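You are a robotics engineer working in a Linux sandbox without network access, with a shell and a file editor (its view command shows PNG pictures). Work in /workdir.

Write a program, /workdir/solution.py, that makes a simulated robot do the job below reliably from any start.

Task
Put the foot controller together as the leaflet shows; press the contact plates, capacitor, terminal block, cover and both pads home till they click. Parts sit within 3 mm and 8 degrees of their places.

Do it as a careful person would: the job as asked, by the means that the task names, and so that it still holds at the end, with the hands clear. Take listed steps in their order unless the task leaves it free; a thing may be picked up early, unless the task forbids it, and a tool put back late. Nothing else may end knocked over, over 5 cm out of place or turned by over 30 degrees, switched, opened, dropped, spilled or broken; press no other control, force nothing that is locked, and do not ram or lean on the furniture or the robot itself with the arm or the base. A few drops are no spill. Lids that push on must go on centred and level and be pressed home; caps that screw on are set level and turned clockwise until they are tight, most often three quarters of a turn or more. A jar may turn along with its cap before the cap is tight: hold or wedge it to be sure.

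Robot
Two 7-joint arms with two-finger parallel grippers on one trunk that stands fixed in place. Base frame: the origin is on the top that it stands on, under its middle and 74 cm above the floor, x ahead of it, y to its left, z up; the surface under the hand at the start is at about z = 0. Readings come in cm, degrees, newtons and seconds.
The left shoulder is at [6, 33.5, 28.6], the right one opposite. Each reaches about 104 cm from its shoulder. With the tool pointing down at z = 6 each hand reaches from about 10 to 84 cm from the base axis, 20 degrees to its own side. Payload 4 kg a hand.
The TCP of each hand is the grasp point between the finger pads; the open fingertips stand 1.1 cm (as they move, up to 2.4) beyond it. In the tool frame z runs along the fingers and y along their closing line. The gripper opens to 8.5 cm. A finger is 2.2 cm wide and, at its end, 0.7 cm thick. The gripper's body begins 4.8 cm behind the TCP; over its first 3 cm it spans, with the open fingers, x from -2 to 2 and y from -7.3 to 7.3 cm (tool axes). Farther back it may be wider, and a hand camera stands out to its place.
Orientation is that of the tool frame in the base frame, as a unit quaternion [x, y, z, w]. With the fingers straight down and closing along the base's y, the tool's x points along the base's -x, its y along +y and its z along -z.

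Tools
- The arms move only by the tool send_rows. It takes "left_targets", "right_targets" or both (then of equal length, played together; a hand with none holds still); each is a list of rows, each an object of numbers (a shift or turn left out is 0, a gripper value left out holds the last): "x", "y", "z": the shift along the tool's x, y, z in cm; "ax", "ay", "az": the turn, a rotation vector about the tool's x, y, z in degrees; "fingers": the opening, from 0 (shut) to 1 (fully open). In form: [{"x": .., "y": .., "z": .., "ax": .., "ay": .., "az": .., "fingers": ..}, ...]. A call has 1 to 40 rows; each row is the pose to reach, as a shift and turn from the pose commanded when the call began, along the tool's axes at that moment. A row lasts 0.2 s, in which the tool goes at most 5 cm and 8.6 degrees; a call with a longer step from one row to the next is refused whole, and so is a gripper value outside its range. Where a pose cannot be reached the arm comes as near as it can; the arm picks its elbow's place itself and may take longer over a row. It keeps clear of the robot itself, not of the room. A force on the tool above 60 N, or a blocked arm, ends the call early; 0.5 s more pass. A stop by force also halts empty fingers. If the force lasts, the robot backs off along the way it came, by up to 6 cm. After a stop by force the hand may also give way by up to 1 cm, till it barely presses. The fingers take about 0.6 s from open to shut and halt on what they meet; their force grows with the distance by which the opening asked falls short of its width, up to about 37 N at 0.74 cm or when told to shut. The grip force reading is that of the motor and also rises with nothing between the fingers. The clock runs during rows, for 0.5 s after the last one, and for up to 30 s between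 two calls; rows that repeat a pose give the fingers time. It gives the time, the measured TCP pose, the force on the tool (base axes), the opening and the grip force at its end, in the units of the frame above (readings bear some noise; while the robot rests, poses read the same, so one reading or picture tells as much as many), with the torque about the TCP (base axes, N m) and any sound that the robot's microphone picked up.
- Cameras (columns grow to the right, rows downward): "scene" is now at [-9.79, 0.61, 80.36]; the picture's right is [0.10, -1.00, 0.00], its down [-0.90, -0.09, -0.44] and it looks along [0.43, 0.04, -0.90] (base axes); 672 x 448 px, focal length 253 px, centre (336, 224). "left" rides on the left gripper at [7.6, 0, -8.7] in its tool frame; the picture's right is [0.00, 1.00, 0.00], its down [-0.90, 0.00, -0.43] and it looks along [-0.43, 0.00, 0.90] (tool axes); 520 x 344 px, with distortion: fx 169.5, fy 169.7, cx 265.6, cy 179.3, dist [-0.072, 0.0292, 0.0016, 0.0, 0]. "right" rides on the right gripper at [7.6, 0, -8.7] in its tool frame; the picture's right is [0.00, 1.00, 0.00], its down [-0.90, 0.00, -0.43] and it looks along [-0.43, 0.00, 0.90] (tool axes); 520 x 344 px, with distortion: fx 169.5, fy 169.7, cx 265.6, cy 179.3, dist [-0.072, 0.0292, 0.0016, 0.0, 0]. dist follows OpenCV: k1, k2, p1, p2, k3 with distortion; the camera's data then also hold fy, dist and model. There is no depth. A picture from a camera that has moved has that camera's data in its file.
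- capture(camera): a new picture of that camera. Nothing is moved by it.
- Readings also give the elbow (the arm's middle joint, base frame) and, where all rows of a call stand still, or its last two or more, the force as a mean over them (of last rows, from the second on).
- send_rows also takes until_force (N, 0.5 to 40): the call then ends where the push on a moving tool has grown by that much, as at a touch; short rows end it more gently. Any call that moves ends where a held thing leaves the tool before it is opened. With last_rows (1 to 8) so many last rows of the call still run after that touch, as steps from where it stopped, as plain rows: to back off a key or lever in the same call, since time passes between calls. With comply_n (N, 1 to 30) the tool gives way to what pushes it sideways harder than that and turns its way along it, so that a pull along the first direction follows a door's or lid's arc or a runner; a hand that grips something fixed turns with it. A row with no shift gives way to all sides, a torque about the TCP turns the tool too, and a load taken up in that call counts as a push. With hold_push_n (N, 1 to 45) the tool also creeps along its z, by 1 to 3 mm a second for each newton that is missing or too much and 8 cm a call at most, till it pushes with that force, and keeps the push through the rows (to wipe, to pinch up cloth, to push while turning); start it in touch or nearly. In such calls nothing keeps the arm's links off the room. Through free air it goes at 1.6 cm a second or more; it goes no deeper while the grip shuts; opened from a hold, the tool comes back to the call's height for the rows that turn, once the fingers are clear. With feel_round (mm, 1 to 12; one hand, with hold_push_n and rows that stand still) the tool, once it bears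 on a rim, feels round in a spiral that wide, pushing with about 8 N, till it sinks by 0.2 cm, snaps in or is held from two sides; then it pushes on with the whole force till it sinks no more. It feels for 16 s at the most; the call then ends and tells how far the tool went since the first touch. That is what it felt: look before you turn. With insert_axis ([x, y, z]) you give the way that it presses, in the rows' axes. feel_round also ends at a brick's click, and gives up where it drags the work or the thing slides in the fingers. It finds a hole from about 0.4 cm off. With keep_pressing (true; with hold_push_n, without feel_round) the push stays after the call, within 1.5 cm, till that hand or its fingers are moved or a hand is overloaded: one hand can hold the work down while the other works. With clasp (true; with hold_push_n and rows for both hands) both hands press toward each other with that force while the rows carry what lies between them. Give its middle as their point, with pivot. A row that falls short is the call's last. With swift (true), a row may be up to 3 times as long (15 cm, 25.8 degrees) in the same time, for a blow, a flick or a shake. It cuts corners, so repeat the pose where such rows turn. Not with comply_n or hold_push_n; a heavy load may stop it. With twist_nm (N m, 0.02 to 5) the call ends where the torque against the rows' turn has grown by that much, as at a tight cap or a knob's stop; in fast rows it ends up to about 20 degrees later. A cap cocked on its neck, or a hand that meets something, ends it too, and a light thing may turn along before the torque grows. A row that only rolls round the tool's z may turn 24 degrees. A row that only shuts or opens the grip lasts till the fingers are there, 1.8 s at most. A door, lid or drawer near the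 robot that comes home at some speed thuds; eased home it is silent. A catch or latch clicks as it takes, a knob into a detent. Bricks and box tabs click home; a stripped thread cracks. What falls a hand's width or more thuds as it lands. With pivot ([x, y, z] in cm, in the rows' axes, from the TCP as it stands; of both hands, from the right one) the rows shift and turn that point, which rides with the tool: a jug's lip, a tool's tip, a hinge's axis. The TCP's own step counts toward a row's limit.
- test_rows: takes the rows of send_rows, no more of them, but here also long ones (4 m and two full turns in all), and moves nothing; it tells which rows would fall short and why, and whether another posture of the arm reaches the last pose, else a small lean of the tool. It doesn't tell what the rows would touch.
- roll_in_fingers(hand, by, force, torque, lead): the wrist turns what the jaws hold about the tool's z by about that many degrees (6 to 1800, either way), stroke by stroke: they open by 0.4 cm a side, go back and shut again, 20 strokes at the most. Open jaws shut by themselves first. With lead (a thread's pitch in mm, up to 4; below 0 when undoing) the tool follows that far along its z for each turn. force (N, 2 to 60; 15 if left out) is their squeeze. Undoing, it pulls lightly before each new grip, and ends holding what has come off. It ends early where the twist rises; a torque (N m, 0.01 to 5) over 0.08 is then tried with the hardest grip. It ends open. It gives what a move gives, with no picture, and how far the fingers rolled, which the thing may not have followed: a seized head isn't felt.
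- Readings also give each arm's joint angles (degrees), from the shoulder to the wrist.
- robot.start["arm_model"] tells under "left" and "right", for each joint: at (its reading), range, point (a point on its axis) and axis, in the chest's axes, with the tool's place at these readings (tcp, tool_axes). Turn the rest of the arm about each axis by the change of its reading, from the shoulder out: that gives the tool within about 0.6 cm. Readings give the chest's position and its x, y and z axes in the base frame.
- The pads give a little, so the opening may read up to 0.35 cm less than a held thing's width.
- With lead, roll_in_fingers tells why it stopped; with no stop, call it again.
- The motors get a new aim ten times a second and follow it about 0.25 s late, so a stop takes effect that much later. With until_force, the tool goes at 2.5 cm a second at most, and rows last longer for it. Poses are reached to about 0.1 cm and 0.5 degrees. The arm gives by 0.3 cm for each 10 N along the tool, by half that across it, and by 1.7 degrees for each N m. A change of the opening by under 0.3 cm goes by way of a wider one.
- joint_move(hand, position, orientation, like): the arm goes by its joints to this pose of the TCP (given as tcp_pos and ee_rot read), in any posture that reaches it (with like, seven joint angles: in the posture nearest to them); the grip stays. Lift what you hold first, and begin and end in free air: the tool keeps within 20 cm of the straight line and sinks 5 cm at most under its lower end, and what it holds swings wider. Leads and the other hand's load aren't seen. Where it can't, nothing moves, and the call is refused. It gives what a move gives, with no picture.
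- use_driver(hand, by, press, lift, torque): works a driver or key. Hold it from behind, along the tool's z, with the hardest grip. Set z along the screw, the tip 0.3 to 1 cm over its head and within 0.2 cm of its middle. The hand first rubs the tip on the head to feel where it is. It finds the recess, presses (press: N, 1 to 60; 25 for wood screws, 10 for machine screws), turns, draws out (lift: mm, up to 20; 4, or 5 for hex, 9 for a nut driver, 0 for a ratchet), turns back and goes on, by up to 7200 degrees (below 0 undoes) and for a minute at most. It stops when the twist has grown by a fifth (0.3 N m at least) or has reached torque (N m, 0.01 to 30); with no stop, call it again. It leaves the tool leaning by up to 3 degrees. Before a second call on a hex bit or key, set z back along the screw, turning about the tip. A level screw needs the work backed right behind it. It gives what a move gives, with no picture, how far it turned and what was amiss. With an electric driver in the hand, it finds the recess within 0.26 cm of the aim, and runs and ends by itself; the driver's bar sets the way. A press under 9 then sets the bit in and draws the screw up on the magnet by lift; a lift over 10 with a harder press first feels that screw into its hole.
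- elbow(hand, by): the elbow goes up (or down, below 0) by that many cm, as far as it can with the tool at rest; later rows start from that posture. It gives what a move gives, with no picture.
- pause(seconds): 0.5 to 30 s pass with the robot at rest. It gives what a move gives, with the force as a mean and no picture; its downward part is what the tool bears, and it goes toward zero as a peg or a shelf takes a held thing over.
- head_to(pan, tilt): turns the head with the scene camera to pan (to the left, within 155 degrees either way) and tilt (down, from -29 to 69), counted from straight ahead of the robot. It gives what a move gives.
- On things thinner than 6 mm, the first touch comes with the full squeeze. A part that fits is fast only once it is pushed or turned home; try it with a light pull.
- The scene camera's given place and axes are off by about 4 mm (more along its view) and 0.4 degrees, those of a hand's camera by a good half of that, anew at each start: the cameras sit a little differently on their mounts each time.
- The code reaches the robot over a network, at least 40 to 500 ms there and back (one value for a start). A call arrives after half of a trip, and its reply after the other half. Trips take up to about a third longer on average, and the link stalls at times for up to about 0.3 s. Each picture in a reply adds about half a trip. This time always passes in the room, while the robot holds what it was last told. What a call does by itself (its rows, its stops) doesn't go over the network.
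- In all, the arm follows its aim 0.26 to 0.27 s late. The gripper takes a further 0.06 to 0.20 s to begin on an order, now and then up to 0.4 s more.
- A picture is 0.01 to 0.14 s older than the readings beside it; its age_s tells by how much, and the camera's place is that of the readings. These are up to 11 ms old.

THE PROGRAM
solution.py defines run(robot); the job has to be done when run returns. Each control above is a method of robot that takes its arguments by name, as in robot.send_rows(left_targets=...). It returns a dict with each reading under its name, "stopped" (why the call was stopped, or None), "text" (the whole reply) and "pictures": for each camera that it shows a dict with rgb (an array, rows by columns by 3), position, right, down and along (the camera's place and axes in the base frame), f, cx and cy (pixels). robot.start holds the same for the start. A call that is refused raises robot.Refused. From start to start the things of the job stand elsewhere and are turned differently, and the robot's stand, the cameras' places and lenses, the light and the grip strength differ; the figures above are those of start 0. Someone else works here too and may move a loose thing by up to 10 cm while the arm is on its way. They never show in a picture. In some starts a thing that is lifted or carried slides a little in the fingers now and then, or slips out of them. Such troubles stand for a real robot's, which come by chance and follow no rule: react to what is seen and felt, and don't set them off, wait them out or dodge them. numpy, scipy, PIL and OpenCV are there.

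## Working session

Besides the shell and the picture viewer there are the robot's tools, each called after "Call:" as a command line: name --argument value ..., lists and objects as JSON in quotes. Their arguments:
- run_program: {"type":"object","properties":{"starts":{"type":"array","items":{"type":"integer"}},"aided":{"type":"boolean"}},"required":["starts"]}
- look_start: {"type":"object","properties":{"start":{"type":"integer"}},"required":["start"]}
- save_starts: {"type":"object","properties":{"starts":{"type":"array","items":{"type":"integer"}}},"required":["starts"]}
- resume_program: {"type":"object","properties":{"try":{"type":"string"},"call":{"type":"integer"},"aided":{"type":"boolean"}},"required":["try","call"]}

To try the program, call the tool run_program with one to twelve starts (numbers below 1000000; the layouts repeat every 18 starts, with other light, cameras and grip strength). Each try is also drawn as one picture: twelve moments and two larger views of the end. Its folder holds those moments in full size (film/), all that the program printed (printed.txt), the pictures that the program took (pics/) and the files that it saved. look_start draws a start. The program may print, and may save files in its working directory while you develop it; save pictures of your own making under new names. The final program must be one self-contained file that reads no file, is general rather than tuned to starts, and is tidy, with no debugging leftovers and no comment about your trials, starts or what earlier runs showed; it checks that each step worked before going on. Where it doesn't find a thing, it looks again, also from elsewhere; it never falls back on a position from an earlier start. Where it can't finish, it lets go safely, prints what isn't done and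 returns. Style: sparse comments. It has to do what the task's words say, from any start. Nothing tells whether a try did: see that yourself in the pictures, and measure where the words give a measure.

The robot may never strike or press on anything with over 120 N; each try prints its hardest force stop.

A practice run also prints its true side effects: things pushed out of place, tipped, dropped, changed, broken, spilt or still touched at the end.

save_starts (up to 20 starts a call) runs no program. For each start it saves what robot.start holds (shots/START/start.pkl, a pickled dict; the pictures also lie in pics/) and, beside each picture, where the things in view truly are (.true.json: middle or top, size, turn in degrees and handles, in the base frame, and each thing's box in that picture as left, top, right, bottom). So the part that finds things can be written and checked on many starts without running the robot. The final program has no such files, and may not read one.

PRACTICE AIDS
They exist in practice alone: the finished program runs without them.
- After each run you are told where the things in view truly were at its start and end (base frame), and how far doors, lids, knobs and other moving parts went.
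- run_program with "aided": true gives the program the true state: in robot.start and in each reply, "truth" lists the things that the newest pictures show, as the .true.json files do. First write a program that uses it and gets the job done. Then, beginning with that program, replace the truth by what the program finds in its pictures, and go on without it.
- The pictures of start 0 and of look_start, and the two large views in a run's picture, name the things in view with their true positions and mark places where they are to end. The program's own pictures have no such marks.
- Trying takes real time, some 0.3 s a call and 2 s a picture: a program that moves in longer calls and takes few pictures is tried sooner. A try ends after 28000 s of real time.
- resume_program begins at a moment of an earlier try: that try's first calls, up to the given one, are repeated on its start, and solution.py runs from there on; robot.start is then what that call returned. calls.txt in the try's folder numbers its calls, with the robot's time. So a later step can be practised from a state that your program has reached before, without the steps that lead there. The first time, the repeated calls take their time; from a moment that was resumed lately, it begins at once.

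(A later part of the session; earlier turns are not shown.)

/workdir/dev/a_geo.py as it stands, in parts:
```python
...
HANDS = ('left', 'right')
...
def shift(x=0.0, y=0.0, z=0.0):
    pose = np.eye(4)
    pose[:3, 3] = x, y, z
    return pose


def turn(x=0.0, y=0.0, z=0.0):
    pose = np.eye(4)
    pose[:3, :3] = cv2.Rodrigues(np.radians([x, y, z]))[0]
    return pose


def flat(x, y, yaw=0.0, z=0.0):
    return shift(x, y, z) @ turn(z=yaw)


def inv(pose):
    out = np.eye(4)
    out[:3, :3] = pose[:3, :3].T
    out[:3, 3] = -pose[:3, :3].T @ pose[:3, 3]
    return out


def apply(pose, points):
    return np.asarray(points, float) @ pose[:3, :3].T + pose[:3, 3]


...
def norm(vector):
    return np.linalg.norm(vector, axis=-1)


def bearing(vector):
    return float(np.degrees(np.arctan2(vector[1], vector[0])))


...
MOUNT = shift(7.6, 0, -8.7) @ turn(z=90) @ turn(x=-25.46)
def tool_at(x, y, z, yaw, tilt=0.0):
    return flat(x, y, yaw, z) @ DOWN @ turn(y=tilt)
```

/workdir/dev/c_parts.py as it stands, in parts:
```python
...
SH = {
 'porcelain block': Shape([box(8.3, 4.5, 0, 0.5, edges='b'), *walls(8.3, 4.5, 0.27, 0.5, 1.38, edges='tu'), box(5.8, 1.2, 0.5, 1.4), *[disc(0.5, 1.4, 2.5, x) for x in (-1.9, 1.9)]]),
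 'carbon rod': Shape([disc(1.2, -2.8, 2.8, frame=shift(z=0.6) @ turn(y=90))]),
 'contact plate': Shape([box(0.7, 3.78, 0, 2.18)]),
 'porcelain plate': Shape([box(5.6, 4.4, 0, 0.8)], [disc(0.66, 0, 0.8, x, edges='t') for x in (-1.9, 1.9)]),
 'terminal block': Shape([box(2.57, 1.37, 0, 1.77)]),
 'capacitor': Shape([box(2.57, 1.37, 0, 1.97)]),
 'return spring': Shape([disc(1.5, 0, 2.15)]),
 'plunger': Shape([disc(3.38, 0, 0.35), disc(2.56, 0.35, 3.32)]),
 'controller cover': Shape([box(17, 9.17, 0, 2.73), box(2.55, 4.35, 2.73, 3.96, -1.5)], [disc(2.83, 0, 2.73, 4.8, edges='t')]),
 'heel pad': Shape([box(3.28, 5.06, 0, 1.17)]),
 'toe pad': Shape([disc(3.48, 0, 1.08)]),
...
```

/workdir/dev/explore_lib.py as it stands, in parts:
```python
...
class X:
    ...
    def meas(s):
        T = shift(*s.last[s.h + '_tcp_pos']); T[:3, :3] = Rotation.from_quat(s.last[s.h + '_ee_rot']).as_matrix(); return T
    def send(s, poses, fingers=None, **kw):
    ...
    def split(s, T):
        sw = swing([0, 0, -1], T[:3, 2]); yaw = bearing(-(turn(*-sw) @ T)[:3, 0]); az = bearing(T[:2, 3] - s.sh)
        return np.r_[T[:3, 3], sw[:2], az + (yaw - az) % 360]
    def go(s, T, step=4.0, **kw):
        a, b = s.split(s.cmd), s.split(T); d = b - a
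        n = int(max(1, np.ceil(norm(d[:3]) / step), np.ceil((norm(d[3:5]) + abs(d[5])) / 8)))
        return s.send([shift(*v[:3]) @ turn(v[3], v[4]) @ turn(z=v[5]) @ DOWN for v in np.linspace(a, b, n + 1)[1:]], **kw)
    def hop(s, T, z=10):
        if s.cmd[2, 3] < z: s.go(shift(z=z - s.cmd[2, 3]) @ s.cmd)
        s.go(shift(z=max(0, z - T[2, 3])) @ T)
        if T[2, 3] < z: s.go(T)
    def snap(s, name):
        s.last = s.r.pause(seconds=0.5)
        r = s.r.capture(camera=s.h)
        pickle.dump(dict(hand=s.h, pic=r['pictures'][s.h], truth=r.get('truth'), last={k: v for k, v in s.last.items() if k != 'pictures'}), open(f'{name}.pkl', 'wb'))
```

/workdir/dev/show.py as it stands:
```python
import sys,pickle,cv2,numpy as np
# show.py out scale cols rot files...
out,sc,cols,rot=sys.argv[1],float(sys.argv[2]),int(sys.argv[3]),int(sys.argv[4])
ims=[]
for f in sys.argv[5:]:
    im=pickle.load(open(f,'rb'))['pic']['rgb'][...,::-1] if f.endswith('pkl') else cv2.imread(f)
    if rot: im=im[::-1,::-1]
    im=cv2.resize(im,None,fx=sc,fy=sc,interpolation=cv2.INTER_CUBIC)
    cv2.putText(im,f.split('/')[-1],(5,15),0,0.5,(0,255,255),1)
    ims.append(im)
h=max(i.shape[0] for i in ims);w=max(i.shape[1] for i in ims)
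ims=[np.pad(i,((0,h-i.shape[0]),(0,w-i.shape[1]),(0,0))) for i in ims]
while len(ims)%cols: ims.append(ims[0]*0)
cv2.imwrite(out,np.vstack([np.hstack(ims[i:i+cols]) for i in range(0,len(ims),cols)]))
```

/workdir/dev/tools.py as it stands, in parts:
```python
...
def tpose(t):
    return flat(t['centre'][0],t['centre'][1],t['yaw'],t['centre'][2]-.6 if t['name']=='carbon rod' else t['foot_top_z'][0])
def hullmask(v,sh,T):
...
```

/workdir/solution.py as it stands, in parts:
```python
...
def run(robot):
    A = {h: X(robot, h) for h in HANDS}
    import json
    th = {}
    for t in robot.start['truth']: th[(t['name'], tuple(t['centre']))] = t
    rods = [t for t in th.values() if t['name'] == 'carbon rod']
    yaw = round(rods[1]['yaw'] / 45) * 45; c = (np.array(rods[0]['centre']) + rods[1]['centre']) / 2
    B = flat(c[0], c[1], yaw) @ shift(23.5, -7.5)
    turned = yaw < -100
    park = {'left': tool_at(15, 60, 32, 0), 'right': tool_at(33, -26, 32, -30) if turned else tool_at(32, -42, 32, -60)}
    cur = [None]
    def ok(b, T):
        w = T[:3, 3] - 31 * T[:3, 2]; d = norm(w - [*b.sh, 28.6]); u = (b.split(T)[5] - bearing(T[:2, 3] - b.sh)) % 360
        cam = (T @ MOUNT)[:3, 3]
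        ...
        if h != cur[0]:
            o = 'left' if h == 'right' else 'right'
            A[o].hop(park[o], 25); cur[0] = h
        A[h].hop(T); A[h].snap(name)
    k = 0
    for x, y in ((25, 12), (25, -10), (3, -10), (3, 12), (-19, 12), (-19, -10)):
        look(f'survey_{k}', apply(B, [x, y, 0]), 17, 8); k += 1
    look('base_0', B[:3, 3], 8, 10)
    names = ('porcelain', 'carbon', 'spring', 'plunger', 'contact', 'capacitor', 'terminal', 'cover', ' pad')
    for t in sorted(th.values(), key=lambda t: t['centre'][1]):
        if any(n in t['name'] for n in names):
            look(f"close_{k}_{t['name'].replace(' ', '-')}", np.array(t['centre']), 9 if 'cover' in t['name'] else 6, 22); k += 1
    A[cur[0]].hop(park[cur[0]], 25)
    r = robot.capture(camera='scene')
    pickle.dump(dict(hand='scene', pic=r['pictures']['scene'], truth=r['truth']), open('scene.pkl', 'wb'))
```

View /workdir/start0/pics/000_scene.png

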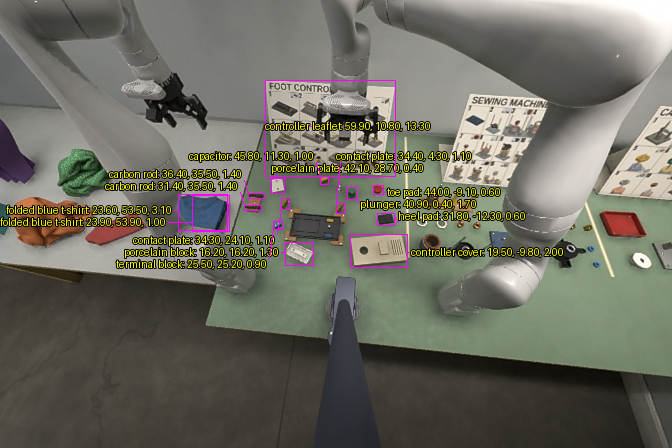

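```bash
cd /workdir && cat > dev/e3.py <<'EOF'
def beyond(w): return float(np.interp(w,[0,1.5,3,4.5,6,8.5],[2.40,2.43,2.36,2.17,1.87,1.09]))
def run(robot):
    A = {h: X(robot, h) for h in HANDS}
    th = {}
    for t in robot.start['truth']: th[(t['name'], tuple(t['centre']))] = t
    B = flat(26.4,12,-90)
    park = {'left': tool_at(15, 60, 32, 0), 'right': tool_at(32, -42, 32, -60)}
    steps=[('porcelain block',(-3.2,0,.7),90,4.5,.55,0,0),
      ('carbon rod',(-3.2,1.29,1.2),0,5.6,.6,0,0),('carbon rod',(-3.2,-1.29,1.2),0,5.6,.6,0,0),
      ('contact plate',(-3.2-3.39,0,1.2),90,3.8,1.15,0,1),('contact plate',(-3.2+3.39,0,1.2),90,3.8,1.15,0,1),
      ('porcelain plate',(-3.2,0,2.4),90,4.4,.12,0,0),
      ('terminal block',(4.8,-2.9,.7),90,1.4,.95,0,1),('capacitor',(4.8,2.9,.7),90,1.4,1.0,0,1),
      ('return spring',(4.8,0,.7),0,1.6,1.0,0,0),('plunger',(4.8,0,.7),90,2.56,2.2,0,0),
      ('controller cover',(0,0,.7),0,2.55,2.85,-1.5,1),('heel pad',(-1.5,0,3.9),90,5.1,.15,0,1),('toe pad',(4.8,0,3.9),90,3.5,.15,0,1)]
    used=set(); cur=None
    def say(tag,a,G):
        L=a.last; h=a.h; p=(inv(B)@a.meas()@inv(G))[:3,3]
        print(f'  {tag} part',p,'F',L[h+'_force'],'open',L[h+'_opening'],'grip',L[h+'_grip_force'],L['stopped'],{k:v for k,v in L.items() if k not in robot.start})
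    for n,(name,seat,ax,w,tip,gx,click) in enumerate(steps):
        key=[k for k in th if k[0]==name and k not in used][0]; used.add(key); t=th[key]
        P=flat(t['centre'][0],t['centre'][1],t['yaw'],.8 if 'rod' in name else 0)
        h='left' if 'rod' in name else 'right'; a=A[h]
        if h!=cur:
            o='left' if h=='right' else 'right'
            if o=='left': A[o].hop(tool_at(40,45,30,-30),25)
            A[o].hop(park[o],25); cur=h
            if h=='left': a.hop(tool_at(40,45,20,-90),20)
        rnd=name in('return spring','plunger','toe pad')
        def u(T): return abs((a.split(T)[5]-bearing(T[:2,3]-a.sh))%360-180)
        if rnd: P=flat(t['centre'][0],t['centre'][1],-90+(90 if ax==90 else 0))
        G=min([tool_at(gx,0,tip+beyond(w),ax-90+k) for k in(0,180)],key=lambda G:u(P@G))
        if 'cover' in name: G=min([tool_at(gx,0,tip+beyond(w),ax-90+k) for k in(0,180)],key=lambda G:max(u(P@G),u(B@G)))
        if name in('capacitor','plunger','toe pad','porcelain plate'): G=min([tool_at(gx,0,tip+beyond(w),ax-90+k) for k in(0,180)],key=lambda G:(P@G@MOUNT)[0,3]+100*(u(P@G)>170))
        S=min([B@shift(*seat)@turn(z=k) for k in((0,) if 'cover' in name else (0,180))],key=lambda S:u(S@G))
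        print(name,h,u(P@G),u(S@G))
        tag=f'{n:02d}_{name.replace(" ","-")}'
        a.hop(shift(z=8)@P@G,12); a.go(shift(z=3)@P@G,fingers=w+1.8); a.snap(tag+'_a_hover')
        a.go(P@G,step=1,until_force=8); a.snap(tag+'_b_down')
        a.send([a.cmd],fingers=0); say('shut',a,G)
        a.go(shift(z=4)@a.cmd,step=2); a.snap(tag+'_c_lift')
        a.hop(shift(z=3)@S@G,12); a.snap(tag+'_d_over')
        for k in range(3):
            e=(shift(z=3)@S@G)[:3,3]-a.meas()[:3,3]
            if norm(e)<.04: break
            a.send([shift(*e)@a.cmd]); print('  settle',e)
        say('over',a,G)
        a.go(shift(z=-3.6)@a.cmd,step=.25,until_force=4); say('touch',a,G)
        if click:
            for k in range(12):
                a.send([shift(z=-.15)@a.cmd]*3); say('step',a,G)
                if abs(a.last[h+'_force'][2])>30: break
            print(a.last['text'])
            a.send([shift(z=.6)@a.cmd]); say('ease',a,G)
        a.snap(tag+'_e_in')
        a.send([a.cmd],fingers=w+.9); say('open',a,G)
        a.go(shift(z=4)@a.cmd,step=2,); a.send([a.cmd],fingers=8.5); a.snap(tag+'_f_after')
        r=robot.capture(camera=h)
        for t in r['truth']:
            if t['name']==name: print('  truth',apply(inv(B),t['centre']),t['yaw'],t['tilt'],t['foot_top_z'])
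    a.hop(park[cur],25)
EOF
cat dev/a_geo.py dev/explore_lib.py dev/e3.py > solution.py; python3 -c "
import json
for t in json.load(open('shots/0/pics/000_scene.true.json')): print(t)" | head -30; python3 -c "
import json
for t in json.load(open('shots/0/pics/000_right.true.json')): print(t)" | cut -c1-150| head -30
```

```text
time_s
things
time_s
things
```

Call:
run_program --starts '[0]' --aided true

```text
start 0: the program ran to its end; ended at 541 s after 481 calls; force stops 0; side effects: none; picture: runs/009_start0/film.png
truly, at the start (base frame, cm): porcelain block middle [16.2, 16.2, 1.3], turned -111.0 degrees; carbon rod middle [31.4, 35.5, 1.4], turned -90.0 degrees; carbon rod middle [36.4, 35.5, 1.4], turned -90.0 degrees; porcelain plate middle [42.1, 28.7, 0.4], turned 19.0 degrees; return spring middle [42.6, 5.4, 1.1], turned -77.0 degrees; plunger middle [40.9, 0.4, 1.7], turned -98.0 degrees; contact plate middle [34.4, 4.3, 1.1], turned 62.0 degrees; contact plate middle [34.3, 24.1, 1.1], turned -110.0 degrees; capacitor middle [45.8, 11.3, 1.0], turned 121.0 degrees; terminal block middle [25.5, 25.2, 0.9], turned -52.0 degrees; controller cover middle [19.5, -9.8, 2.0], turned 101.0 degrees; toe pad middle [44.0, -9.1, 0.6], turned -74.0 degrees; heel pad middle [31.8, -12.3, 0.6], turned 14.0 degrees; folded blue t-shirt middle [23.6, 53.5, 3.1], turned -89.0 degrees; controller leaflet middle [59.9, 10.8, 13.3], turned -89.0 degrees; folded blue t-shirt middle [23.9, 53.9, 1.0], turned -91.0 degrees
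truly, at the end (base frame, cm): porcelain block middle [26.3, 15.3, 2.0], turned -90.0 degrees; carbon rod middle [27.6, 15.2, 1.9], turned -90.0 degrees; carbon rod middle [25.1, 15.3, 1.9], turned -90.0 degrees; porcelain plate middle [26.4, 15.3, 2.9], turned -90.0 degrees; return spring middle [26.4, 7.2, 1.8], turned -79.0 degrees; plunger middle [26.4, 7.2, 3.2], turned 171.0 degrees; contact plate middle [26.3, 18.7, 2.4], turned 90.0 degrees; contact plate middle [26.3, 11.9, 2.4], turned -90.0 degrees; terminal block middle [23.5, 7.2, 1.6], turned -90.0 degrees; controller cover middle [26.4, 12.0, 3.1], turned -90.0 degrees; toe pad middle [26.4, 7.2, 4.7], turned -165.0 degrees; heel pad middle [26.4, 13.5, 4.9], turned 90.0 degrees; stud sleeve middle [39.9, -41.1, 4.5], turned -90.0 degrees; stud sleeve middle [39.9, -35.3, 4.5], turned -90.0 degrees; folded blue t-shirt middle [23.6, 53.5, 3.1], turned -89.0 degrees; bronze bush middle [31.9, -43.5, 0.9], turned -90.0 degrees
": [250.0, -200.0]}
SHORT right (np.float64(0.5433231082882476), np.float64(0.33390026684505186)) None ['left_mean force', 'right_mean force', "right joints allow a turn about the tool's z of"]
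  step part [4.64 0.06 4.1 ] F [-1.9, -1.4, 13.3] open 3.48 grip 36.8 None {'left_mean force': [-0.42, -0.24, 0.03], 'right_mean force': [-1.7, -2.09, 13.07], "right joints allow a turn about the tool's z of": [250.0, -200.0]}
  step part [4.64 0.06 4.09] F [-2.2, -3.4, 16.2] open 3.48 grip 37.4 None {'left_mean force': [0.06, 0.24, 0.19], 'right_mean force': [-2.79, -2.98, 15.34], "right joints allow a turn about the tool's z of": [250.0, -200.0]}
  step part [4.64 0.06 4.09] F [-3.1, -3.5, 18.3] open 3.48 grip 37.0 None {'left_mean force': [0.3, 0.25, -0.22], 'right_mean force': [-2.63, -3.45, 17.24], "right joints allow a turn about the tool's z of": [250.0, -200.0]}
  step part [4.64 0.06 4.07] F [-3.5, -3.9, 19.1] open 3.48 grip 36.9 None {'left_mean force': [0.23, -0.26, -0.06], 'right_mean force': [-3.05, -3.94, 19.02], "right joints allow a turn about the tool's z of": [250.0, -200.0]}
clock: 527.7
left_tcp_pos: [14.98, 59.81, 31.98]
left_ee_rot: [-0.002, 1.0, 0.001, 0.001]
left_force: [0.2, -0.1, -0.1]
left_mean force: [0.23, -0.26, -0.06]
left_moment: [0.02, -0.03, -0.03]
left_opening: 8.48
left_grip_force: 0.1
left_joint angles: [-12.9, -7.6, 52.7, 108.5, 6.2, 76.1, -116.3]
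left_elbow: [1.08, 32.62, 70.52]
right_tcp_pos: [26.47, 7.35, 6.52]
right_ee_rot: [0.705, 0.709, 0.001, -0.003]
right_force: [-3.5, -3.9, 19.1]
right_mean force: [-3.05, -3.94, 19.02]
right_moment: [-0.01, 0.11, -0.07]
right_opening: 3.48
right_grip_force: 36.9
right_joint angles: [71.0, 37.6, 12.4, 104.3, -12.5, 39.3, 38.9]
right_elbow: [14.83, -8.81, 61.86]
right joints allow a turn about the tool's z of: [250.0, -200.0]
chest position: [0.0, 0.01, 28.57]
chest axes: [[1.0, 0.0, 0.0002], [0.0, 1.0, 0.0], [-0.0002, 0.0, 1.0]]
head pan, tilt: [5.6, 64.1]
  ease part [4.65 0.07 4.09] F [-0.8, -1.9, 9.6] open 3.48 grip 37.4 None {"right joints allow a turn about the tool's z of": [250.0, -200.0]}
  open part [4.67 0.07 4.1 ] F [-0.5, 0.1, 0.6] open 4.41 grip 0.1 None {'left_mean force': [0.08, 0.25, 0.28], 'right_mean force': [-0.44, -0.24, 0.74], "right joints allow a turn about the tool's z of": [250.0, -200.0]}
SHORT right (np.float64(0.5310367218940696), np.float64(0.5121795949901236)) None ["right joints allow a turn about the tool's z of"]
  truth [4.8 0.  4.7] -165.0 0 [4.1, 5.3]
```

```bash
cd /workdir && grep -v -E '^(left_|right_|chest|head|clock|right joints|SHORT)' runs/009_start0/printed.txt | sed -E "s/'left_mean force': \[[^]]*\],? ?//; s/\"(right|left) joints allow[^]]*\],? ?//g; s/'right_mean force'/mf/" | cut -c1-230
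```

```text
porcelain block right 9.402151459422697 22.728379552219337
  shut part [ -4.2  -10.22   0.05] F [-0.5, -0.5, 0.2] open 4.48 grip 36.6 None {mf: [-0.18, -0.03, 0.28], }
  settle [0.18 0.07 0.01]
  settle [-0.05 -0.08 -0.06]
  settle [-0.02  0.09  0.  ]
  over part [-3.23  0.01  3.63] F [0.0, 0.6, -0.8] open 4.48 grip 36.5 None {}
  touch part [-3.35  0.1   1.13] F [-0.2, -0.6, 1.1] open 4.48 grip 36.7 stopped in row 13 (right hand): the force on the tool changed by as much as was asked; the commanded pose now lies on the row's line, as far along as the too
  open part [-3.49  0.09  1.11] F [0.8, -0.3, 0.0] open 5.4 grip 0.1 None {mf: [-0.3, -0.73, 0.1], }
  truth [-3.2  0.   2. ] -90.0 0 [0.7, 3.3]
carbon rod left 4.502189492040969 40.15455298098908
  shut part [-23.48   5.02   0.77] F [-0.4, 0.3, 0.2] open 5.6 grip 37.3 None {mf: [0.1, 0.14, 0.08], }
  settle [-0.07 -0.19 -0.13]
  settle [-0.    0.05  0.05]
  settle [-0.03  0.05  0.02]
  over part [-3.24  1.32  4.15] F [-0.6, 0.2, -0.1] open 5.6 grip 37.1 None {}
  touch part [-3.1   1.33  1.54] F [-0.2, 0.6, 1.1] open 5.6 grip 36.7 stopped in row 13 (left hand): the force on the tool changed by as much as was asked; the commanded pose now lies on the row's line, as far along as the tool g
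  open part [-3.1   1.32  1.53] F [-0.3, -0.3, -0.2] open 6.49 grip 0.1 None {mf: [0.03, 0.22, -0.04], }
  truth [-3.1  1.3  1.9] -90.0 11 [1.2, 2.6]
  truth [-23.5  10.    1.4] -90.0 9 [0.7, 2.1]
carbon rod left 3.7640348649057103 43.759627611411105
  shut part [-23.35  10.03   0.89] F [0.0, -0.3, 3.1] open 5.61 grip 36.6 None {mf: [0.02, -0.08, -0.05], }
  settle [-0.05  0.05 -0.07]
  settle [ 0.06 -0.04 -0.05]
  settle [ 0.07 -0.05 -0.03]
  over part [-3.13 -1.23  4.13] F [0.2, -0.8, -0.3] open 5.61 grip 36.6 None {}
  touch part [-3.21 -1.23  1.55] F [-0.7, 0.4, 0.6] open 5.61 grip 37.0 stopped in row 12 (left hand): the force on the tool changed by as much as was asked; the commanded pose now lies on the row's line, as far along as the tool 
  open part [-3.19 -1.15  1.53] F [-0.1, -0.5, -0.8] open 6.48 grip 0.1 None {mf: [0.21, -0.12, -0.03], }
  truth [-3.1  1.3  1.9] -90.0 11 [1.2, 2.6]
  truth [-3.2 -1.3  1.9] -90.0 11 [1.2, 2.6]
contact plate right 8.918371221007419 21.386794983100174
  shut part [7.71 8.07 0.21] F [0.3, -0.3, 0.7] open 3.79 grip 36.4 None {mf: [0.13, -0.05, 0.22], }
  settle [ 0.02  0.08 -0.17]
  settle [ 0.02 -0.05 -0.03]
  settle [ 0.01 -0.06 -0.02]
  over part [-6.53  0.02  4.11] F [0.5, -0.4, -0.4] open 3.79 grip 37.0 None {}
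  touch part [-6.58  0.04  1.57] F [-0.4, 1.9, -0.3] open 3.79 grip 36.5 stopped in row 13 (right hand): the force on the tool changed by as much as was asked; the commanded pose now lies on the row's line, as far along as the too
  step part [-6.59  0.04  1.52] F [0.5, 1.6, 0.5] open 3.79 grip 36.5 None {mf: [-0.56, 1.38, 1.11], }
  step part [-6.59  0.05  1.52] F [0.1, 0.2, 5.0] open 3.79 grip 36.8 None {mf: [-0.44, -0.19, 4.27], }
  step part [-6.6   0.05  1.52] F [-0.3, -0.7, 6.2] open 3.79 grip 36.4 None {mf: [-0.49, -0.53, 5.79], }
  step part [-6.6   0.06  1.5 ] F [0.0, -1.0, 8.6] open 3.79 grip 37.2 None {mf: [-1.09, -0.22, 8.37], }
  step part [-6.6   0.07  1.5 ] F [-0.5, -1.5, 10.1] open 3.79 grip 37.2 None {mf: [-1.08, -0.53, 10.66], }
  step part [-6.61  0.07  1.5 ] F [-1.3, -2.0, 13.7] open 3.79 grip 36.7 None {mf: [-1.78, -2.49, 13.86], }
  step part [-6.63  0.07  1.49] F [-1.6, -2.4, 15.8] open 3.79 grip 36.6 None {mf: [-2.01, -3.29, 15.94], }
  step part [-6.68  0.08  1.51] F [-3.1, -4.0, 20.1] open 3.79 grip 36.5 None {mf: [-2.72, -4.55, 19.22], }
  step part [-6.72  0.08  1.49] F [-2.3, -4.6, 20.7] open 3.79 grip 36.5 None {mf: [-3.02, -5.04, 20.87], }
  step part [-6.77  0.07  1.36] F [-2.1, -4.8, 21.6] open 3.79 grip 36.4 None {mf: [-2.56, -4.18, 21.14], }
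  step part [-6.79  0.09  1.16] F [-2.0, -2.9, 20.2] open 3.79 grip 36.8 None {mf: [-1.98, -3.41, 20.6], }
  step part [-6.82  0.1   1.05] F [-2.2, -3.2, 20.7] open 3.79 grip 36.8 None {mf: [-1.89, -3.61, 20.28], }
  ease part [-6.81  0.1   1.06] F [-0.1, 1.5, 9.1] open 3.79 grip 36.2 None {}
  open part [-6.79  0.1   1.07] F [0.0, 0.2, -0.7] open 4.7 grip 0.0 None {mf: [0.06, -0.05, 0.21], }
  truth [-6.6  0.1  2.4] 90.0 0 [1.3, 3.5]
  truth [-12.1   7.9   1.1] -110.0 0 [0.0, 2.2]
contact plate right 6.165783915231259 24.238785980047055
  shut part [-11.99   7.84   0.09] F [0.4, 0.3, 0.1] open 3.81 grip 36.6 None {mf: [0.17, -0.14, -0.06], }
  settle [-0.1  -0.09  0.03]
  settle [ 0.02  0.01 -0.08]
  settle [0.02 0.03 0.06]
  over part [ 0.22 -0.02  4.16] F [0.7, -0.3, -0.2] open 3.81 grip 36.9 None {}
  touch part [0.28 0.02 1.41] F [0.0, 0.0, 0.6] open 3.81 grip 36.7 stopped in row 14 (right hand): the force on the tool changed by as much as was asked; the commanded pose now lies on the row's line, as far along as the tool got
  step part [ 0.29 -0.01  1.4 ] F [1.7, -0.2, 3.2] open 3.81 grip 36.8 None {mf: [1.25, -0.29, 2.06], }
  step part [ 0.29 -0.02  1.4 ] F [0.3, -0.6, 4.7] open 3.81 grip 36.7 None {mf: [0.39, -0.9, 4.67], }
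  step part [ 0.28 -0.02  1.39] F [0.3, -2.1, 8.2] open 3.81 grip 37.1 None {mf: [-0.13, -2.44, 8.63], }
  step part [ 0.28 -0.02  1.39] F [0.2, -2.5, 11.0] open 3.81 grip 37.1 None {mf: [-0.24, -2.93, 10.77], }
  step part [ 0.28 -0.01  1.39] F [0.7, -3.9, 14.7] open 3.81 grip 37.2 None {mf: [0.23, -3.54, 14.66], }
  step part [ 0.28 -0.01  1.39] F [0.0, -4.6, 16.1] open 3.81 grip 36.8 None {mf: [-0.19, -4.31, 16.26], }
  step part [ 0.27 -0.01  1.38] F [-0.5, -3.7, 17.3] open 3.81 grip 36.3 None {mf: [-0.03, -3.69, 17.64], }
  step part [0.26 0.   1.37] F [-0.3, -6.4, 19.9] open 3.81 grip 36.7 None {mf: [-1.41, -6.06, 20.28], }
  step part [0.2  0.   1.16] F [-0.7, -3.8, 18.7] open 3.81 grip 36.7 None {mf: [-0.52, -4.6, 19.17], }
  step part [ 0.19 -0.01  1.09] F [-0.8, -5.0, 19.6] open 3.81 grip 37.0 None {mf: [-0.35, -4.24, 20.27], }
  step part [0.15 0.   0.98] F [-1.2, -3.5, 20.9] open 3.81 grip 37.1 None {mf: [-1.34, -4.76, 20.97], }
  step part [0.14 0.   0.96] F [-1.0, -5.9, 24.9] open 3.81 grip 36.7 None {mf: [-0.93, -6.17, 25.04], }
  ease part [ 0.15 -0.01  0.97] F [0.2, -1.2, 12.8] open 3.81 grip 36.7 None {}
  open part [ 0.18 -0.01  0.96] F [0.7, 0.7, -0.8] open 4.69 grip 0.0 None {mf: [-0.26, -0.4, 0.42], }
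  truth [-6.6  0.   2.4] 90.0 0 [1.3, 3.5]
  truth [ 0.2 -0.1  2.4] -90.0 0 [1.3, 3.5]
porcelain plate right 139.13027310467527 22.728379552219337
  shut part [-16.72  15.72   0.17] F [-0.7, 0.5, 0.3] open 4.38 grip 36.4 None {mf: [0.12, -0.39, 0.13], }
  settle [-0.09  0.03 -0.15]
  over part [-3.22 -0.    5.41] F [0.5, 0.6, -0.2] open 4.38 grip 36.9 None {}
  touch part [-3.28 -0.01  2.63] F [0.1, 0.4, -0.7] open 4.38 grip 36.4 stopped in row 14 (right hand): the force on the tool changed by as much as was asked; the commanded pose now lies on the row's line, as far along as the tool
  open part [-3.27 -0.02  2.62] F [0.8, 0.5, -0.8] open 5.25 grip 0.0 None {mf: [-0.03, -0.08, 0.21], }
  truth [-3.3  0.   2.9] -90.0 0 [2.5, 3.3]
terminal block right 56.37636420170975 23.26651671716934
  shut part [-13.2   -0.83   0.04] F [0.8, 0.5, -1.2] open 1.39 grip 36.8 None {mf: [0.26, -0.24, 0.21], }
  settle [ 0.1  -0.05 -0.12]
  settle [0.07 0.04 0.03]
  settle [-0.07  0.01 -0.02]
  over part [ 4.81 -2.85  3.7 ] F [-0.1, 0.0, -0.3] open 1.39 grip 36.9 None {}
  touch part [ 4.85 -2.88  0.72] F [-0.2, 0.5, -0.2] open 1.39 grip 36.3 stopped in row 14 (right hand): the force on the tool changed by as much as was asked; the commanded pose now lies on the row's line, as far along as the too
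  step part [ 4.85 -2.88  0.72] F [0.3, -1.1, 2.9] open 1.39 grip 36.8 None {mf: [0.08, -0.43, 2.41], }
  step part [ 4.85 -2.88  0.72] F [0.5, -0.7, 7.2] open 1.39 grip 36.8 None {mf: [-0.41, -1.77, 6.94], }
  step part [ 4.85 -2.88  0.72] F [-1.3, -0.1, 10.8] open 1.39 grip 37.2 None {mf: [-0.78, -1.71, 10.4], }
  step part [ 4.85 -2.88  0.72] F [-1.0, -2.6, 13.7] open 1.39 grip 36.8 None {mf: [-1.03, -3.34, 13.45], }
  step part [ 4.85 -2.88  0.72] F [-1.5, -3.5, 16.1] open 1.39 grip 36.7 None {mf: [-1.66, -3.89, 16.08], }
  step part [ 4.84 -2.88  0.72] F [-2.3, -6.0, 20.3] open 1.39 grip 36.9 None {mf: [-2.39, -5.27, 20.12], }
  step part [ 4.85 -2.87  0.71] F [-3.1, -6.8, 24.3] open 1.39 grip 37.0 None {mf: [-2.41, -6.71, 24.46], }
  step part [ 4.84 -2.87  0.71] F [-2.4, -7.5, 27.0] open 1.39 grip 36.8 None {mf: [-3.13, -7.69, 26.8], }
  step part [ 4.84 -2.86  0.71] F [-2.5, -8.4, 28.3] open 1.39 grip 37.1 None {mf: [-2.93, -8.05, 28.94], }
  step part [ 4.83 -2.87  0.7 ] F [-3.2, -9.3, 33.0] open 1.39 grip 37.3 None {mf: [-3.51, -8.84, 32.92], }
  ease part [ 4.83 -2.87  0.7 ] F [-2.0, -6.9, 20.2] open 1.39 grip 36.5 None {}
  open part [ 4.83 -2.87  0.68] F [0.4, -0.5, 0.0] open 2.27 grip 0.1 None {mf: [0.16, -0.15, 0.34], }
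  truth [ 4.8 -2.9  1.6] -90.0 0 [0.7, 2.5]
capacitor right 72.61765913201202 29.790342101615266
  shut part [ 0.85 19.46 -0.1 ] F [0.2, 0.6, 0.2] open 1.4 grip 36.8 None {mf: [-0.32, 0.06, -0.25], }
  settle [ 0.09  0.02 -0.01]
  settle [-0.07 -0.01 -0.  ]
  settle [-0.06  0.    0.01]
  over part [4.82 2.84 3.69] F [-0.2, 0.1, -0.5] open 1.4 grip 36.4 None {}
  touch part [4.93 2.9  0.62] F [-0.8, -0.9, 0.2] open 1.4 grip 36.4 stopped in row 15 (right hand): the force on the tool changed by as much as was asked; the commanded pose now lies on the row's line, as far along as the tool go
  step part [4.93 2.9  0.62] F [-0.8, -1.4, 3.7] open 1.4 grip 36.6 None {mf: [-0.75, -2.51, 2.94], }
  step part [4.93 2.91 0.62] F [-1.7, -1.6, 6.1] open 1.4 grip 36.8 None {mf: [-1.01, -1.95, 6.13], }
  step part [4.93 2.91 0.62] F [-1.5, -4.9, 10.6] open 1.4 grip 37.1 None {mf: [-1.46, -4.14, 9.14], }
  step part [4.93 2.92 0.62] F [-2.3, -4.4, 11.7] open 1.4 grip 36.9 None {mf: [-2.12, -4.63, 10.92], }
  step part [4.92 2.91 0.62] F [-1.0, -5.0, 15.4] open 1.4 grip 36.9 None {mf: [-1.71, -5.6, 15.05], }
  step part [4.92 2.91 0.62] F [-1.1, -6.1, 16.8] open 1.4 grip 36.9 None {mf: [-1.6, -6.0, 17.34], }
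  step part [4.91 2.92 0.61] F [-3.6, -7.1, 20.5] open 1.4 grip 36.7 None {mf: [-3.52, -7.4, 21.26], }
  step part [4.91 2.92 0.61] F [-2.3, -7.8, 25.2] open 1.4 grip 36.5 None {mf: [-2.75, -8.22, 25.29], }
  step part [4.91 2.92 0.61] F [-3.4, -8.7, 27.6] open 1.4 grip 36.8 None {mf: [-3.43, -9.1, 27.41], }
  step part [4.89 2.93 0.61] F [-5.5, -9.7, 30.4] open 1.4 grip 36.6 None {mf: [-4.78, -9.62, 29.71], }
  ease part [4.9  2.93 0.61] F [-3.6, -6.7, 18.8] open 1.4 grip 36.5 None {}
  open part [4.9  2.92 0.7 ] F [0.3, -0.4, -1.2] open 2.31 grip 0.1 None {mf: [0.38, 0.34, 0.18], 'heard': 'pop'}
  truth [4.7 2.9 1.8] 90.0 0 [0.8, 2.8]
return spring right 46.74489470505986 63.378666149951556
  shut part [ 6.75 16.07  0.17] F [0.8, 0.5, 0.4] open 1.57 grip 36.7 None {mf: [-0.17, -0.2, 0.29], }
  settle [-0.12  0.12  0.19]
  settle [ 0.03 -0.1  -0.04]
  settle [ 0.04  0.03 -0.  ]
  over part [ 4.83 -0.03  3.7 ] F [0.9, 0.1, -0.9] open 1.57 grip 37.2 None {}
  touch part [ 4.75 -0.04  0.85] F [-0.1, 0.0, 1.8] open 1.57 grip 36.9 stopped in row 14 (right hand): the force on the tool changed by as much as was asked; the commanded pose now lies on the row's line, as far along as the tool
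  open part [ 4.83 -0.05  0.87] F [-0.1, -0.4, 0.5] open 2.47 grip 0.1 None {mf: [-0.14, -0.24, 0.06], }
  truth [4.8 0.1 1.8] -77.0 0 [0.7, 2.9]
plunger right 135.83272885467045 26.621333850048444
  shut part [11.63 14.37  0.07] F [0.6, -0.6, -0.2] open 2.6 grip 36.7 None {mf: [0.03, -0.07, 0.36], }
  settle [ 0.02  0.05 -0.08]
  settle [-0.09  0.08 -0.07]
  settle [ 0.06 -0.07  0.08]
  over part [ 4.83 -0.02  3.71] F [-0.3, 0.1, -0.6] open 2.6 grip 36.5 None {}
  touch part [4.79 0.03 1.57] F [0.8, -0.7, 0.7] open 2.6 grip 37.0 stopped in row 11 (right hand): the force on the tool changed by as much as was asked; the commanded pose now lies on the row's line, as far along as the tool got
  open part [4.78 0.02 1.56] F [-0.1, -0.1, 0.1] open 3.43 grip 0.1 None {mf: [-0.02, 0.06, -0.02], }
  truth [4.9 0.  3.2] 172.0 0 [1.5, 4.9]
controller cover right 47.191542337995514 113.46289515635016
  shut part [21.78 -7.02  0.01] F [0.3, 0.1, 0.2] open 2.58 grip 37.0 None {mf: [-0.23, -0.2, 0.45], }
  over part [0.02 0.03 3.67] F [-1.0, 0.3, -1.4] open 2.58 grip 37.1 None {mf: [0.02, 0.15, -1.17]}
  touch part [-0.04  0.08  1.28] F [2.1, 0.6, -0.4] open 2.58 grip 36.7 stopped in row 13 (right hand): the force on the tool changed by as much as was asked; the commanded pose now lies on the row's line, as far along as the tool
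  step part [-0.05  0.08  1.26] F [3.6, 0.3, 0.3] open 2.58 grip 37.1 None {mf: [3.82, 0.52, 1.45], }
  step part [-0.07  0.12  1.11] F [4.5, 0.6, 3.3] open 2.58 grip 37.0 None {mf: [3.98, 0.76, 3.47], 'heard': 'snap'}
  step part [-0.07  0.12  1.11] F [4.4, -0.2, 5.0] open 2.58 grip 36.9 None {mf: [4.28, -0.16, 5.23], }
  step part [-0.07  0.12  1.11] F [4.5, -0.8, 7.5] open 2.58 grip 36.4 None {mf: [3.98, -0.47, 7.18], }
  step part [-0.07  0.12  1.11] F [1.7, -0.5, 11.0] open 2.58 grip 36.8 None {mf: [2.07, -0.44, 10.91], }
  step part [-0.07  0.12  1.1 ] F [2.5, -4.0, 15.8] open 2.58 grip 37.2 None {mf: [1.74, -3.5, 15.29], }
  step part [-0.08  0.12  1.1 ] F [1.3, -5.3, 17.1] open 2.58 grip 36.3 None {mf: [1.42, -4.34, 17.16], }
  step part [-0.08  0.12  1.1 ] F [2.2, -5.9, 20.2] open 2.58 grip 36.7 None {mf: [1.78, -5.26, 20.43], }
  step part [-0.08  0.12  1.1 ] F [1.8, -5.3, 22.2] open 2.58 grip 36.5 None {mf: [1.55, -5.75, 22.44], }
  step part [-0.09  0.12  1.1 ] F [0.6, -6.2, 23.9] open 2.58 grip 36.7 None {mf: [0.11, -5.47, 24.17], }
  step part [-0.09  0.13  1.1 ] F [0.1, -5.9, 25.9] open 2.58 grip 36.5 None {mf: [-0.34, -6.18, 25.92], }
  step part [-0.1   0.13  1.08] F [-1.4, -7.5, 29.8] open 2.58 grip 37.1 None {mf: [-1.1, -7.9, 29.63], }
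  ease part [-0.09  0.14  1.08] F [2.2, -4.1, 21.4] open 2.58 grip 36.4 None {}
  open part [-0.07  0.14  1.08] F [-0.6, -0.3, 0.4] open 3.4 grip 0.0 None {mf: [0.04, -0.14, 0.21], }
  truth [-0.1  0.   3.1] -90.0 0 [1.1, 5.1]
heel pad right 25.41013104017219 23.462895156350157
  shut part [24.33  5.48  0.05] F [0.5, 0.5, 0.3] open 5.11 grip 36.4 None {mf: [0.29, 0.15, 0.01], }
  settle [ 0.06 -0.01  0.09]
  settle [-0.06 -0.02 -0.05]
  settle [0.   0.03 0.04]
  over part [-1.46  0.04  6.87] F [0.9, -0.9, -0.8] open 5.11 grip 36.4 None {}
  touch part [-1.6   0.01  4.97] F [-0.3, 0.3, 0.9] open 5.11 grip 36.7 stopped in row 10 (right hand): the force on the tool changed by as much as was asked; the commanded pose now lies on the row's line, as far along as the tool
  step part [-1.59  0.02  4.97] F [-0.3, 2.4, 1.7] open 5.11 grip 36.5 None {mf: [-0.2, 2.05, 2.23], }
  step part [-1.62  0.02  4.84] F [0.4, 3.9, 3.1] open 5.11 grip 36.7 None {mf: [-0.94, 1.9, 4.92], }
  step part [-1.61  0.02  4.65] F [0.4, 1.7, 1.8] open 5.11 grip 36.5 None {mf: [-0.2, 3.3, 1.34], }
  step part [-1.61  0.01  4.49] F [-0.8, 2.3, 1.7] open 5.11 grip 37.0 None {mf: [-0.26, 3.28, 2.09], }
  step part [-1.66 -0.02  4.38] F [-1.1, 3.6, 1.7] open 5.11 grip 36.5 None {mf: [-0.83, 3.15, 3.47], 'heard': 'snap'}
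  step part [-1.66 -0.02  4.38] F [-0.5, 2.4, 5.7] open 5.11 grip 36.5 None {mf: [-1.04, 3.31, 6.03], }
  step part [-1.66 -0.02  4.38] F [-1.9, 3.4, 8.3] open 5.11 grip 36.8 None {mf: [-1.01, 2.99, 8.12], }
  step part [-1.66 -0.02  4.38] F [-3.0, 0.4, 11.9] open 5.11 grip 36.7 None {mf: [-2.76, 1.2, 11.78], }
  step part [-1.66 -0.02  4.38] F [-2.2, 0.6, 13.0] open 5.11 grip 36.6 None {mf: [-2.2, 0.98, 13.69], }
  step part [-1.66 -0.02  4.38] F [-2.6, -0.7, 17.0] open 5.11 grip 37.0 None {mf: [-2.59, -0.1, 16.84], }
  step part [-1.66 -0.02  4.38] F [-3.5, -1.6, 18.7] open 5.11 grip 37.1 None {mf: [-2.82, -0.6, 19.48], }
  step part [-1.66 -0.01  4.37] F [-3.6, -2.6, 21.6] open 5.11 grip 36.5 None {mf: [-3.21, -3.08, 21.26], }
  ease part [-1.66 -0.01  4.38] F [-1.5, -0.9, 12.9] open 5.11 grip 37.0 None {}
  open part [-1.66 -0.01  4.37] F [0.1, -0.1, 0.8] open 5.99 grip 0.0 None {mf: [-0.35, 0.19, -0.08], }
  truth [-1.5  0.   4.9] 90.0 0 [4.3, 5.5]
toe pad right 147.29526642299817 26.621333850048444
  shut part [20.92 17.7   0.1 ] F [1.1, 0.4, 0.2] open 3.48 grip 36.6 None {mf: [0.03, 0.01, 0.34], }
  settle [ 0.14 -0.05 -0.1 ]
  settle [-0.08 -0.05  0.03]
  settle [0.04 0.11 0.06]
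  over part [4.76 0.09 6.94] F [-0.2, 0.1, 0.4] open 3.48 grip 36.9 None {}
  touch part [4.71 0.06 4.91] F [-1.1, 0.4, 0.4] open 3.48 grip 36.6 stopped in row 11 (right hand): the force on the tool changed by as much as was asked; the commanded pose now lies on the row's line, as far along as the tool go
  step part [4.72 0.06 4.89] F [-0.7, 0.0, 2.7] open 3.48 grip 36.7 None {mf: [-0.46, -0.41, 1.87], }
  step part [4.73 0.07 4.83] F [0.1, -0.8, 7.3] open 3.48 grip 37.0 None {mf: [-0.88, -1.36, 6.5], }
  step part [4.67 0.05 4.75] F [-1.2, -1.7, 7.6] open 3.48 grip 36.9 None {mf: [-0.68, -1.15, 7.33], }
  step part [4.66 0.03 4.69] F [-1.4, -1.0, 8.1] open 3.48 grip 36.4 None {mf: [-1.45, -0.72, 8.19], }
  step part [4.65 0.01 4.62] F [-1.4, -0.6, 9.5] open 3.48 grip 37.3 None {mf: [-1.51, -0.87, 9.79], }
  step part [4.63 0.03 4.45] F [-1.5, -0.8, 9.3] open 3.48 grip 36.9 None {mf: [-1.12, -1.28, 10.47], }
  step part [4.65 0.06 4.12] F [-1.0, -0.5, 7.4] open 3.48 grip 36.7 None {mf: [-1.08, -0.45, 6.99], 'heard': 'snap'}
  step part [4.64 0.05 4.11] F [-0.5, -1.5, 8.7] open 3.48 grip 36.6 None {mf: [-0.45, -1.14, 8.44], }
  step part [4.64 0.06 4.1 ] F [-1.9, -1.4, 13.3] open 3.48 grip 36.8 None {mf: [-1.7, -2.09, 13.07], }
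  step part [4.64 0.06 4.09] F [-2.2, -3.4, 16.2] open 3.48 grip 37.4 None {mf: [-2.79, -2.98, 15.34], }
  step part [4.64 0.06 4.09] F [-3.1, -3.5, 18.3] open 3.48 grip 37.0 None {mf: [-2.63, -3.45, 17.24], }
  step part [4.64 0.06 4.07] F [-3.5, -3.9, 19.1] open 3.48 grip 36.9 None {mf: [-3.05, -3.94, 19.02], }
  ease part [4.65 0.07 4.09] F [-0.8, -1.9, 9.6] open 3.48 grip 37.4 None {}
  open part [4.67 0.07 4.1 ] F [-0.5, 0.1, 0.6] open 4.41 grip 0.1 None {mf: [-0.44, -0.24, 0.74], }
  truth [4.8 0.  4.7] -165.0 0 [4.1, 5.3]
```

View /workdir/runs/009_start0/film.png

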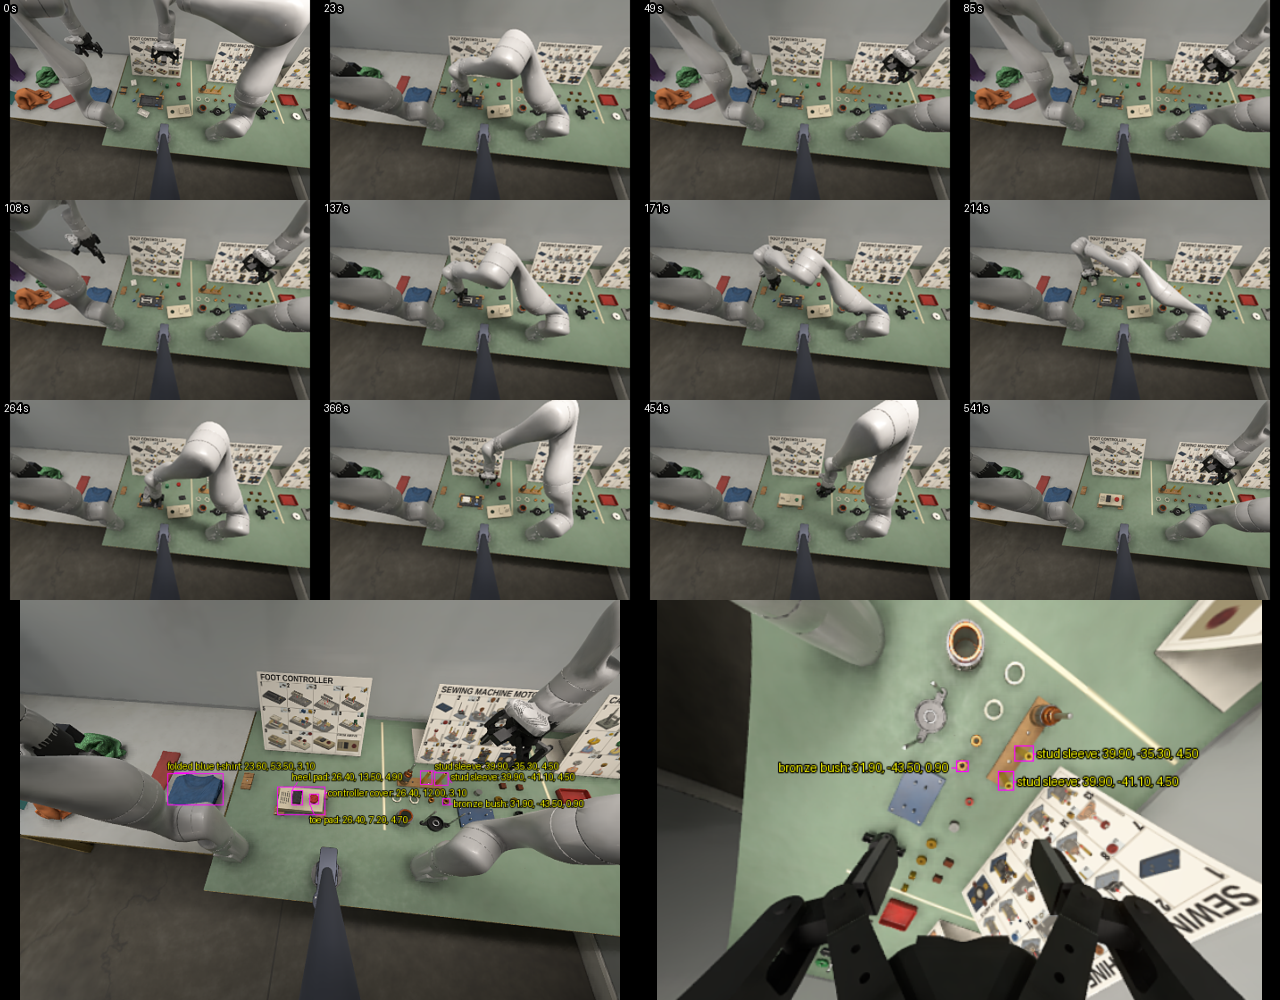

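```bash
cd /workdir && grep -E "heard|^[a-z]+ ?[a-z]* (right|left) " runs/009_start0/printed.txt | grep -v SHORT | sed -E "s/open [0-9.]+ grip.*'heard'/ HEARD/" | cut -c1-200; grep -m1 touch runs/009_start0/printed.txt; head -30 runs/009_start0/calls.txt; python3 dev/show.py tmp/a.png 1 3 1 runs/009_start0/0[0137]*_{a,d,f}_*.pkl
```

```text
porcelain block right 9.402151459422697 22.728379552219337
carbon rod left 4.502189492040969 40.15455298098908
carbon rod left 3.7640348649057103 43.759627611411105
contact plate right 8.918371221007419 21.386794983100174
  touch part [-6.58  0.04  1.57] F [-0.4, 1.9, -0.3]  HEARD: 'snap', 'stopped in row 13 (right hand)': "the force on the tool changed by as much as was asked; the commanded pose now lies on the row's 
contact plate right 6.165783915231259 24.238785980047055
  touch part [0.28 0.02 1.41] F [0.0, 0.0, 0.6]  HEARD: 'snap', 'stopped in row 14 (right hand)': "the force on the tool changed by as much as was asked; the commanded pose now lies on the row's line,
porcelain plate right 139.13027310467527 22.728379552219337
terminal block right 56.37636420170975 23.26651671716934
  touch part [ 4.85 -2.88  0.72] F [-0.2, 0.5, -0.2]  HEARD: 'snap', 'stopped in row 14 (right hand)': "the force on the tool changed by as much as was asked; the commanded pose now lies on the row's 
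capacitor right 72.61765913201202 29.790342101615266
  touch part [4.93 2.9  0.62] F [-0.8, -0.9, 0.2]  HEARD: 'snap', 'stopped in row 15 (right hand)': "the force on the tool changed by as much as was asked; the commanded pose now lies on the row's lin
  open part [4.9  2.92 0.7 ] F [0.3, -0.4, -1.2]  HEARD: 'pop'}
return spring right 46.74489470505986 63.378666149951556
plunger right 135.83272885467045 26.621333850048444
controller cover right 47.191542337995514 113.46289515635016
  step part [-0.07  0.12  1.11] F [4.5, 0.6, 3.3]  HEARD: 'snap'}
heel pad right 25.41013104017219 23.462895156350157
  step part [-1.66 -0.02  4.38] F [-1.1, 3.6, 1.7]  HEARD: 'snap'}
toe pad right 147.29526642299817 26.621333850048444
  step part [4.65 0.06 4.12] F [-1.0, -0.5, 7.4]  HEARD: 'snap'}
  touch part [-3.35  0.1   1.13] F [-0.2, -0.6, 1.1] open 4.48 grip 36.7 stopped in row 13 (right hand): the force on the tool changed by as much as was asked; the commanded pose now lies on the row's line, as far along as the tool got {"right joints allow a turn about the tool's z of": [240.0, -200.0], 'stopped in row 13 (right hand)': "the force on the tool changed by as much as was asked; the commanded pose now lies on the row's line, as far along as the tool got"}
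1 1.4 s send_rows
2 3.6 s send_rows
3 7.0 s send_rows
4 7.9 s send_rows
5 8.9 s send_rows
6 10.0 s pause
7 10.1 s capture
8 12.0 s send_rows
9 13.1 s pause
10 13.2 s capture
11 14.8 s send_rows
12 15.8 s send_rows
13 16.9 s pause
14 17.0 s capture
15 18.1 s send_rows
16 19.3 s send_rows
17 20.4 s send_rows
18 21.5 s pause
19 21.6 s capture
20 22.4 s send_rows
21 23.3 s send_rows
22 24.1 s send_rows
23 27.4 s send_rows
24 28.5 s pause
25 28.6 s capture
26 29.7 s send_rows
27 30.9 s send_rows
28 32.1 s send_rows
29 33.2 s pause
30 33.3 s capture
```

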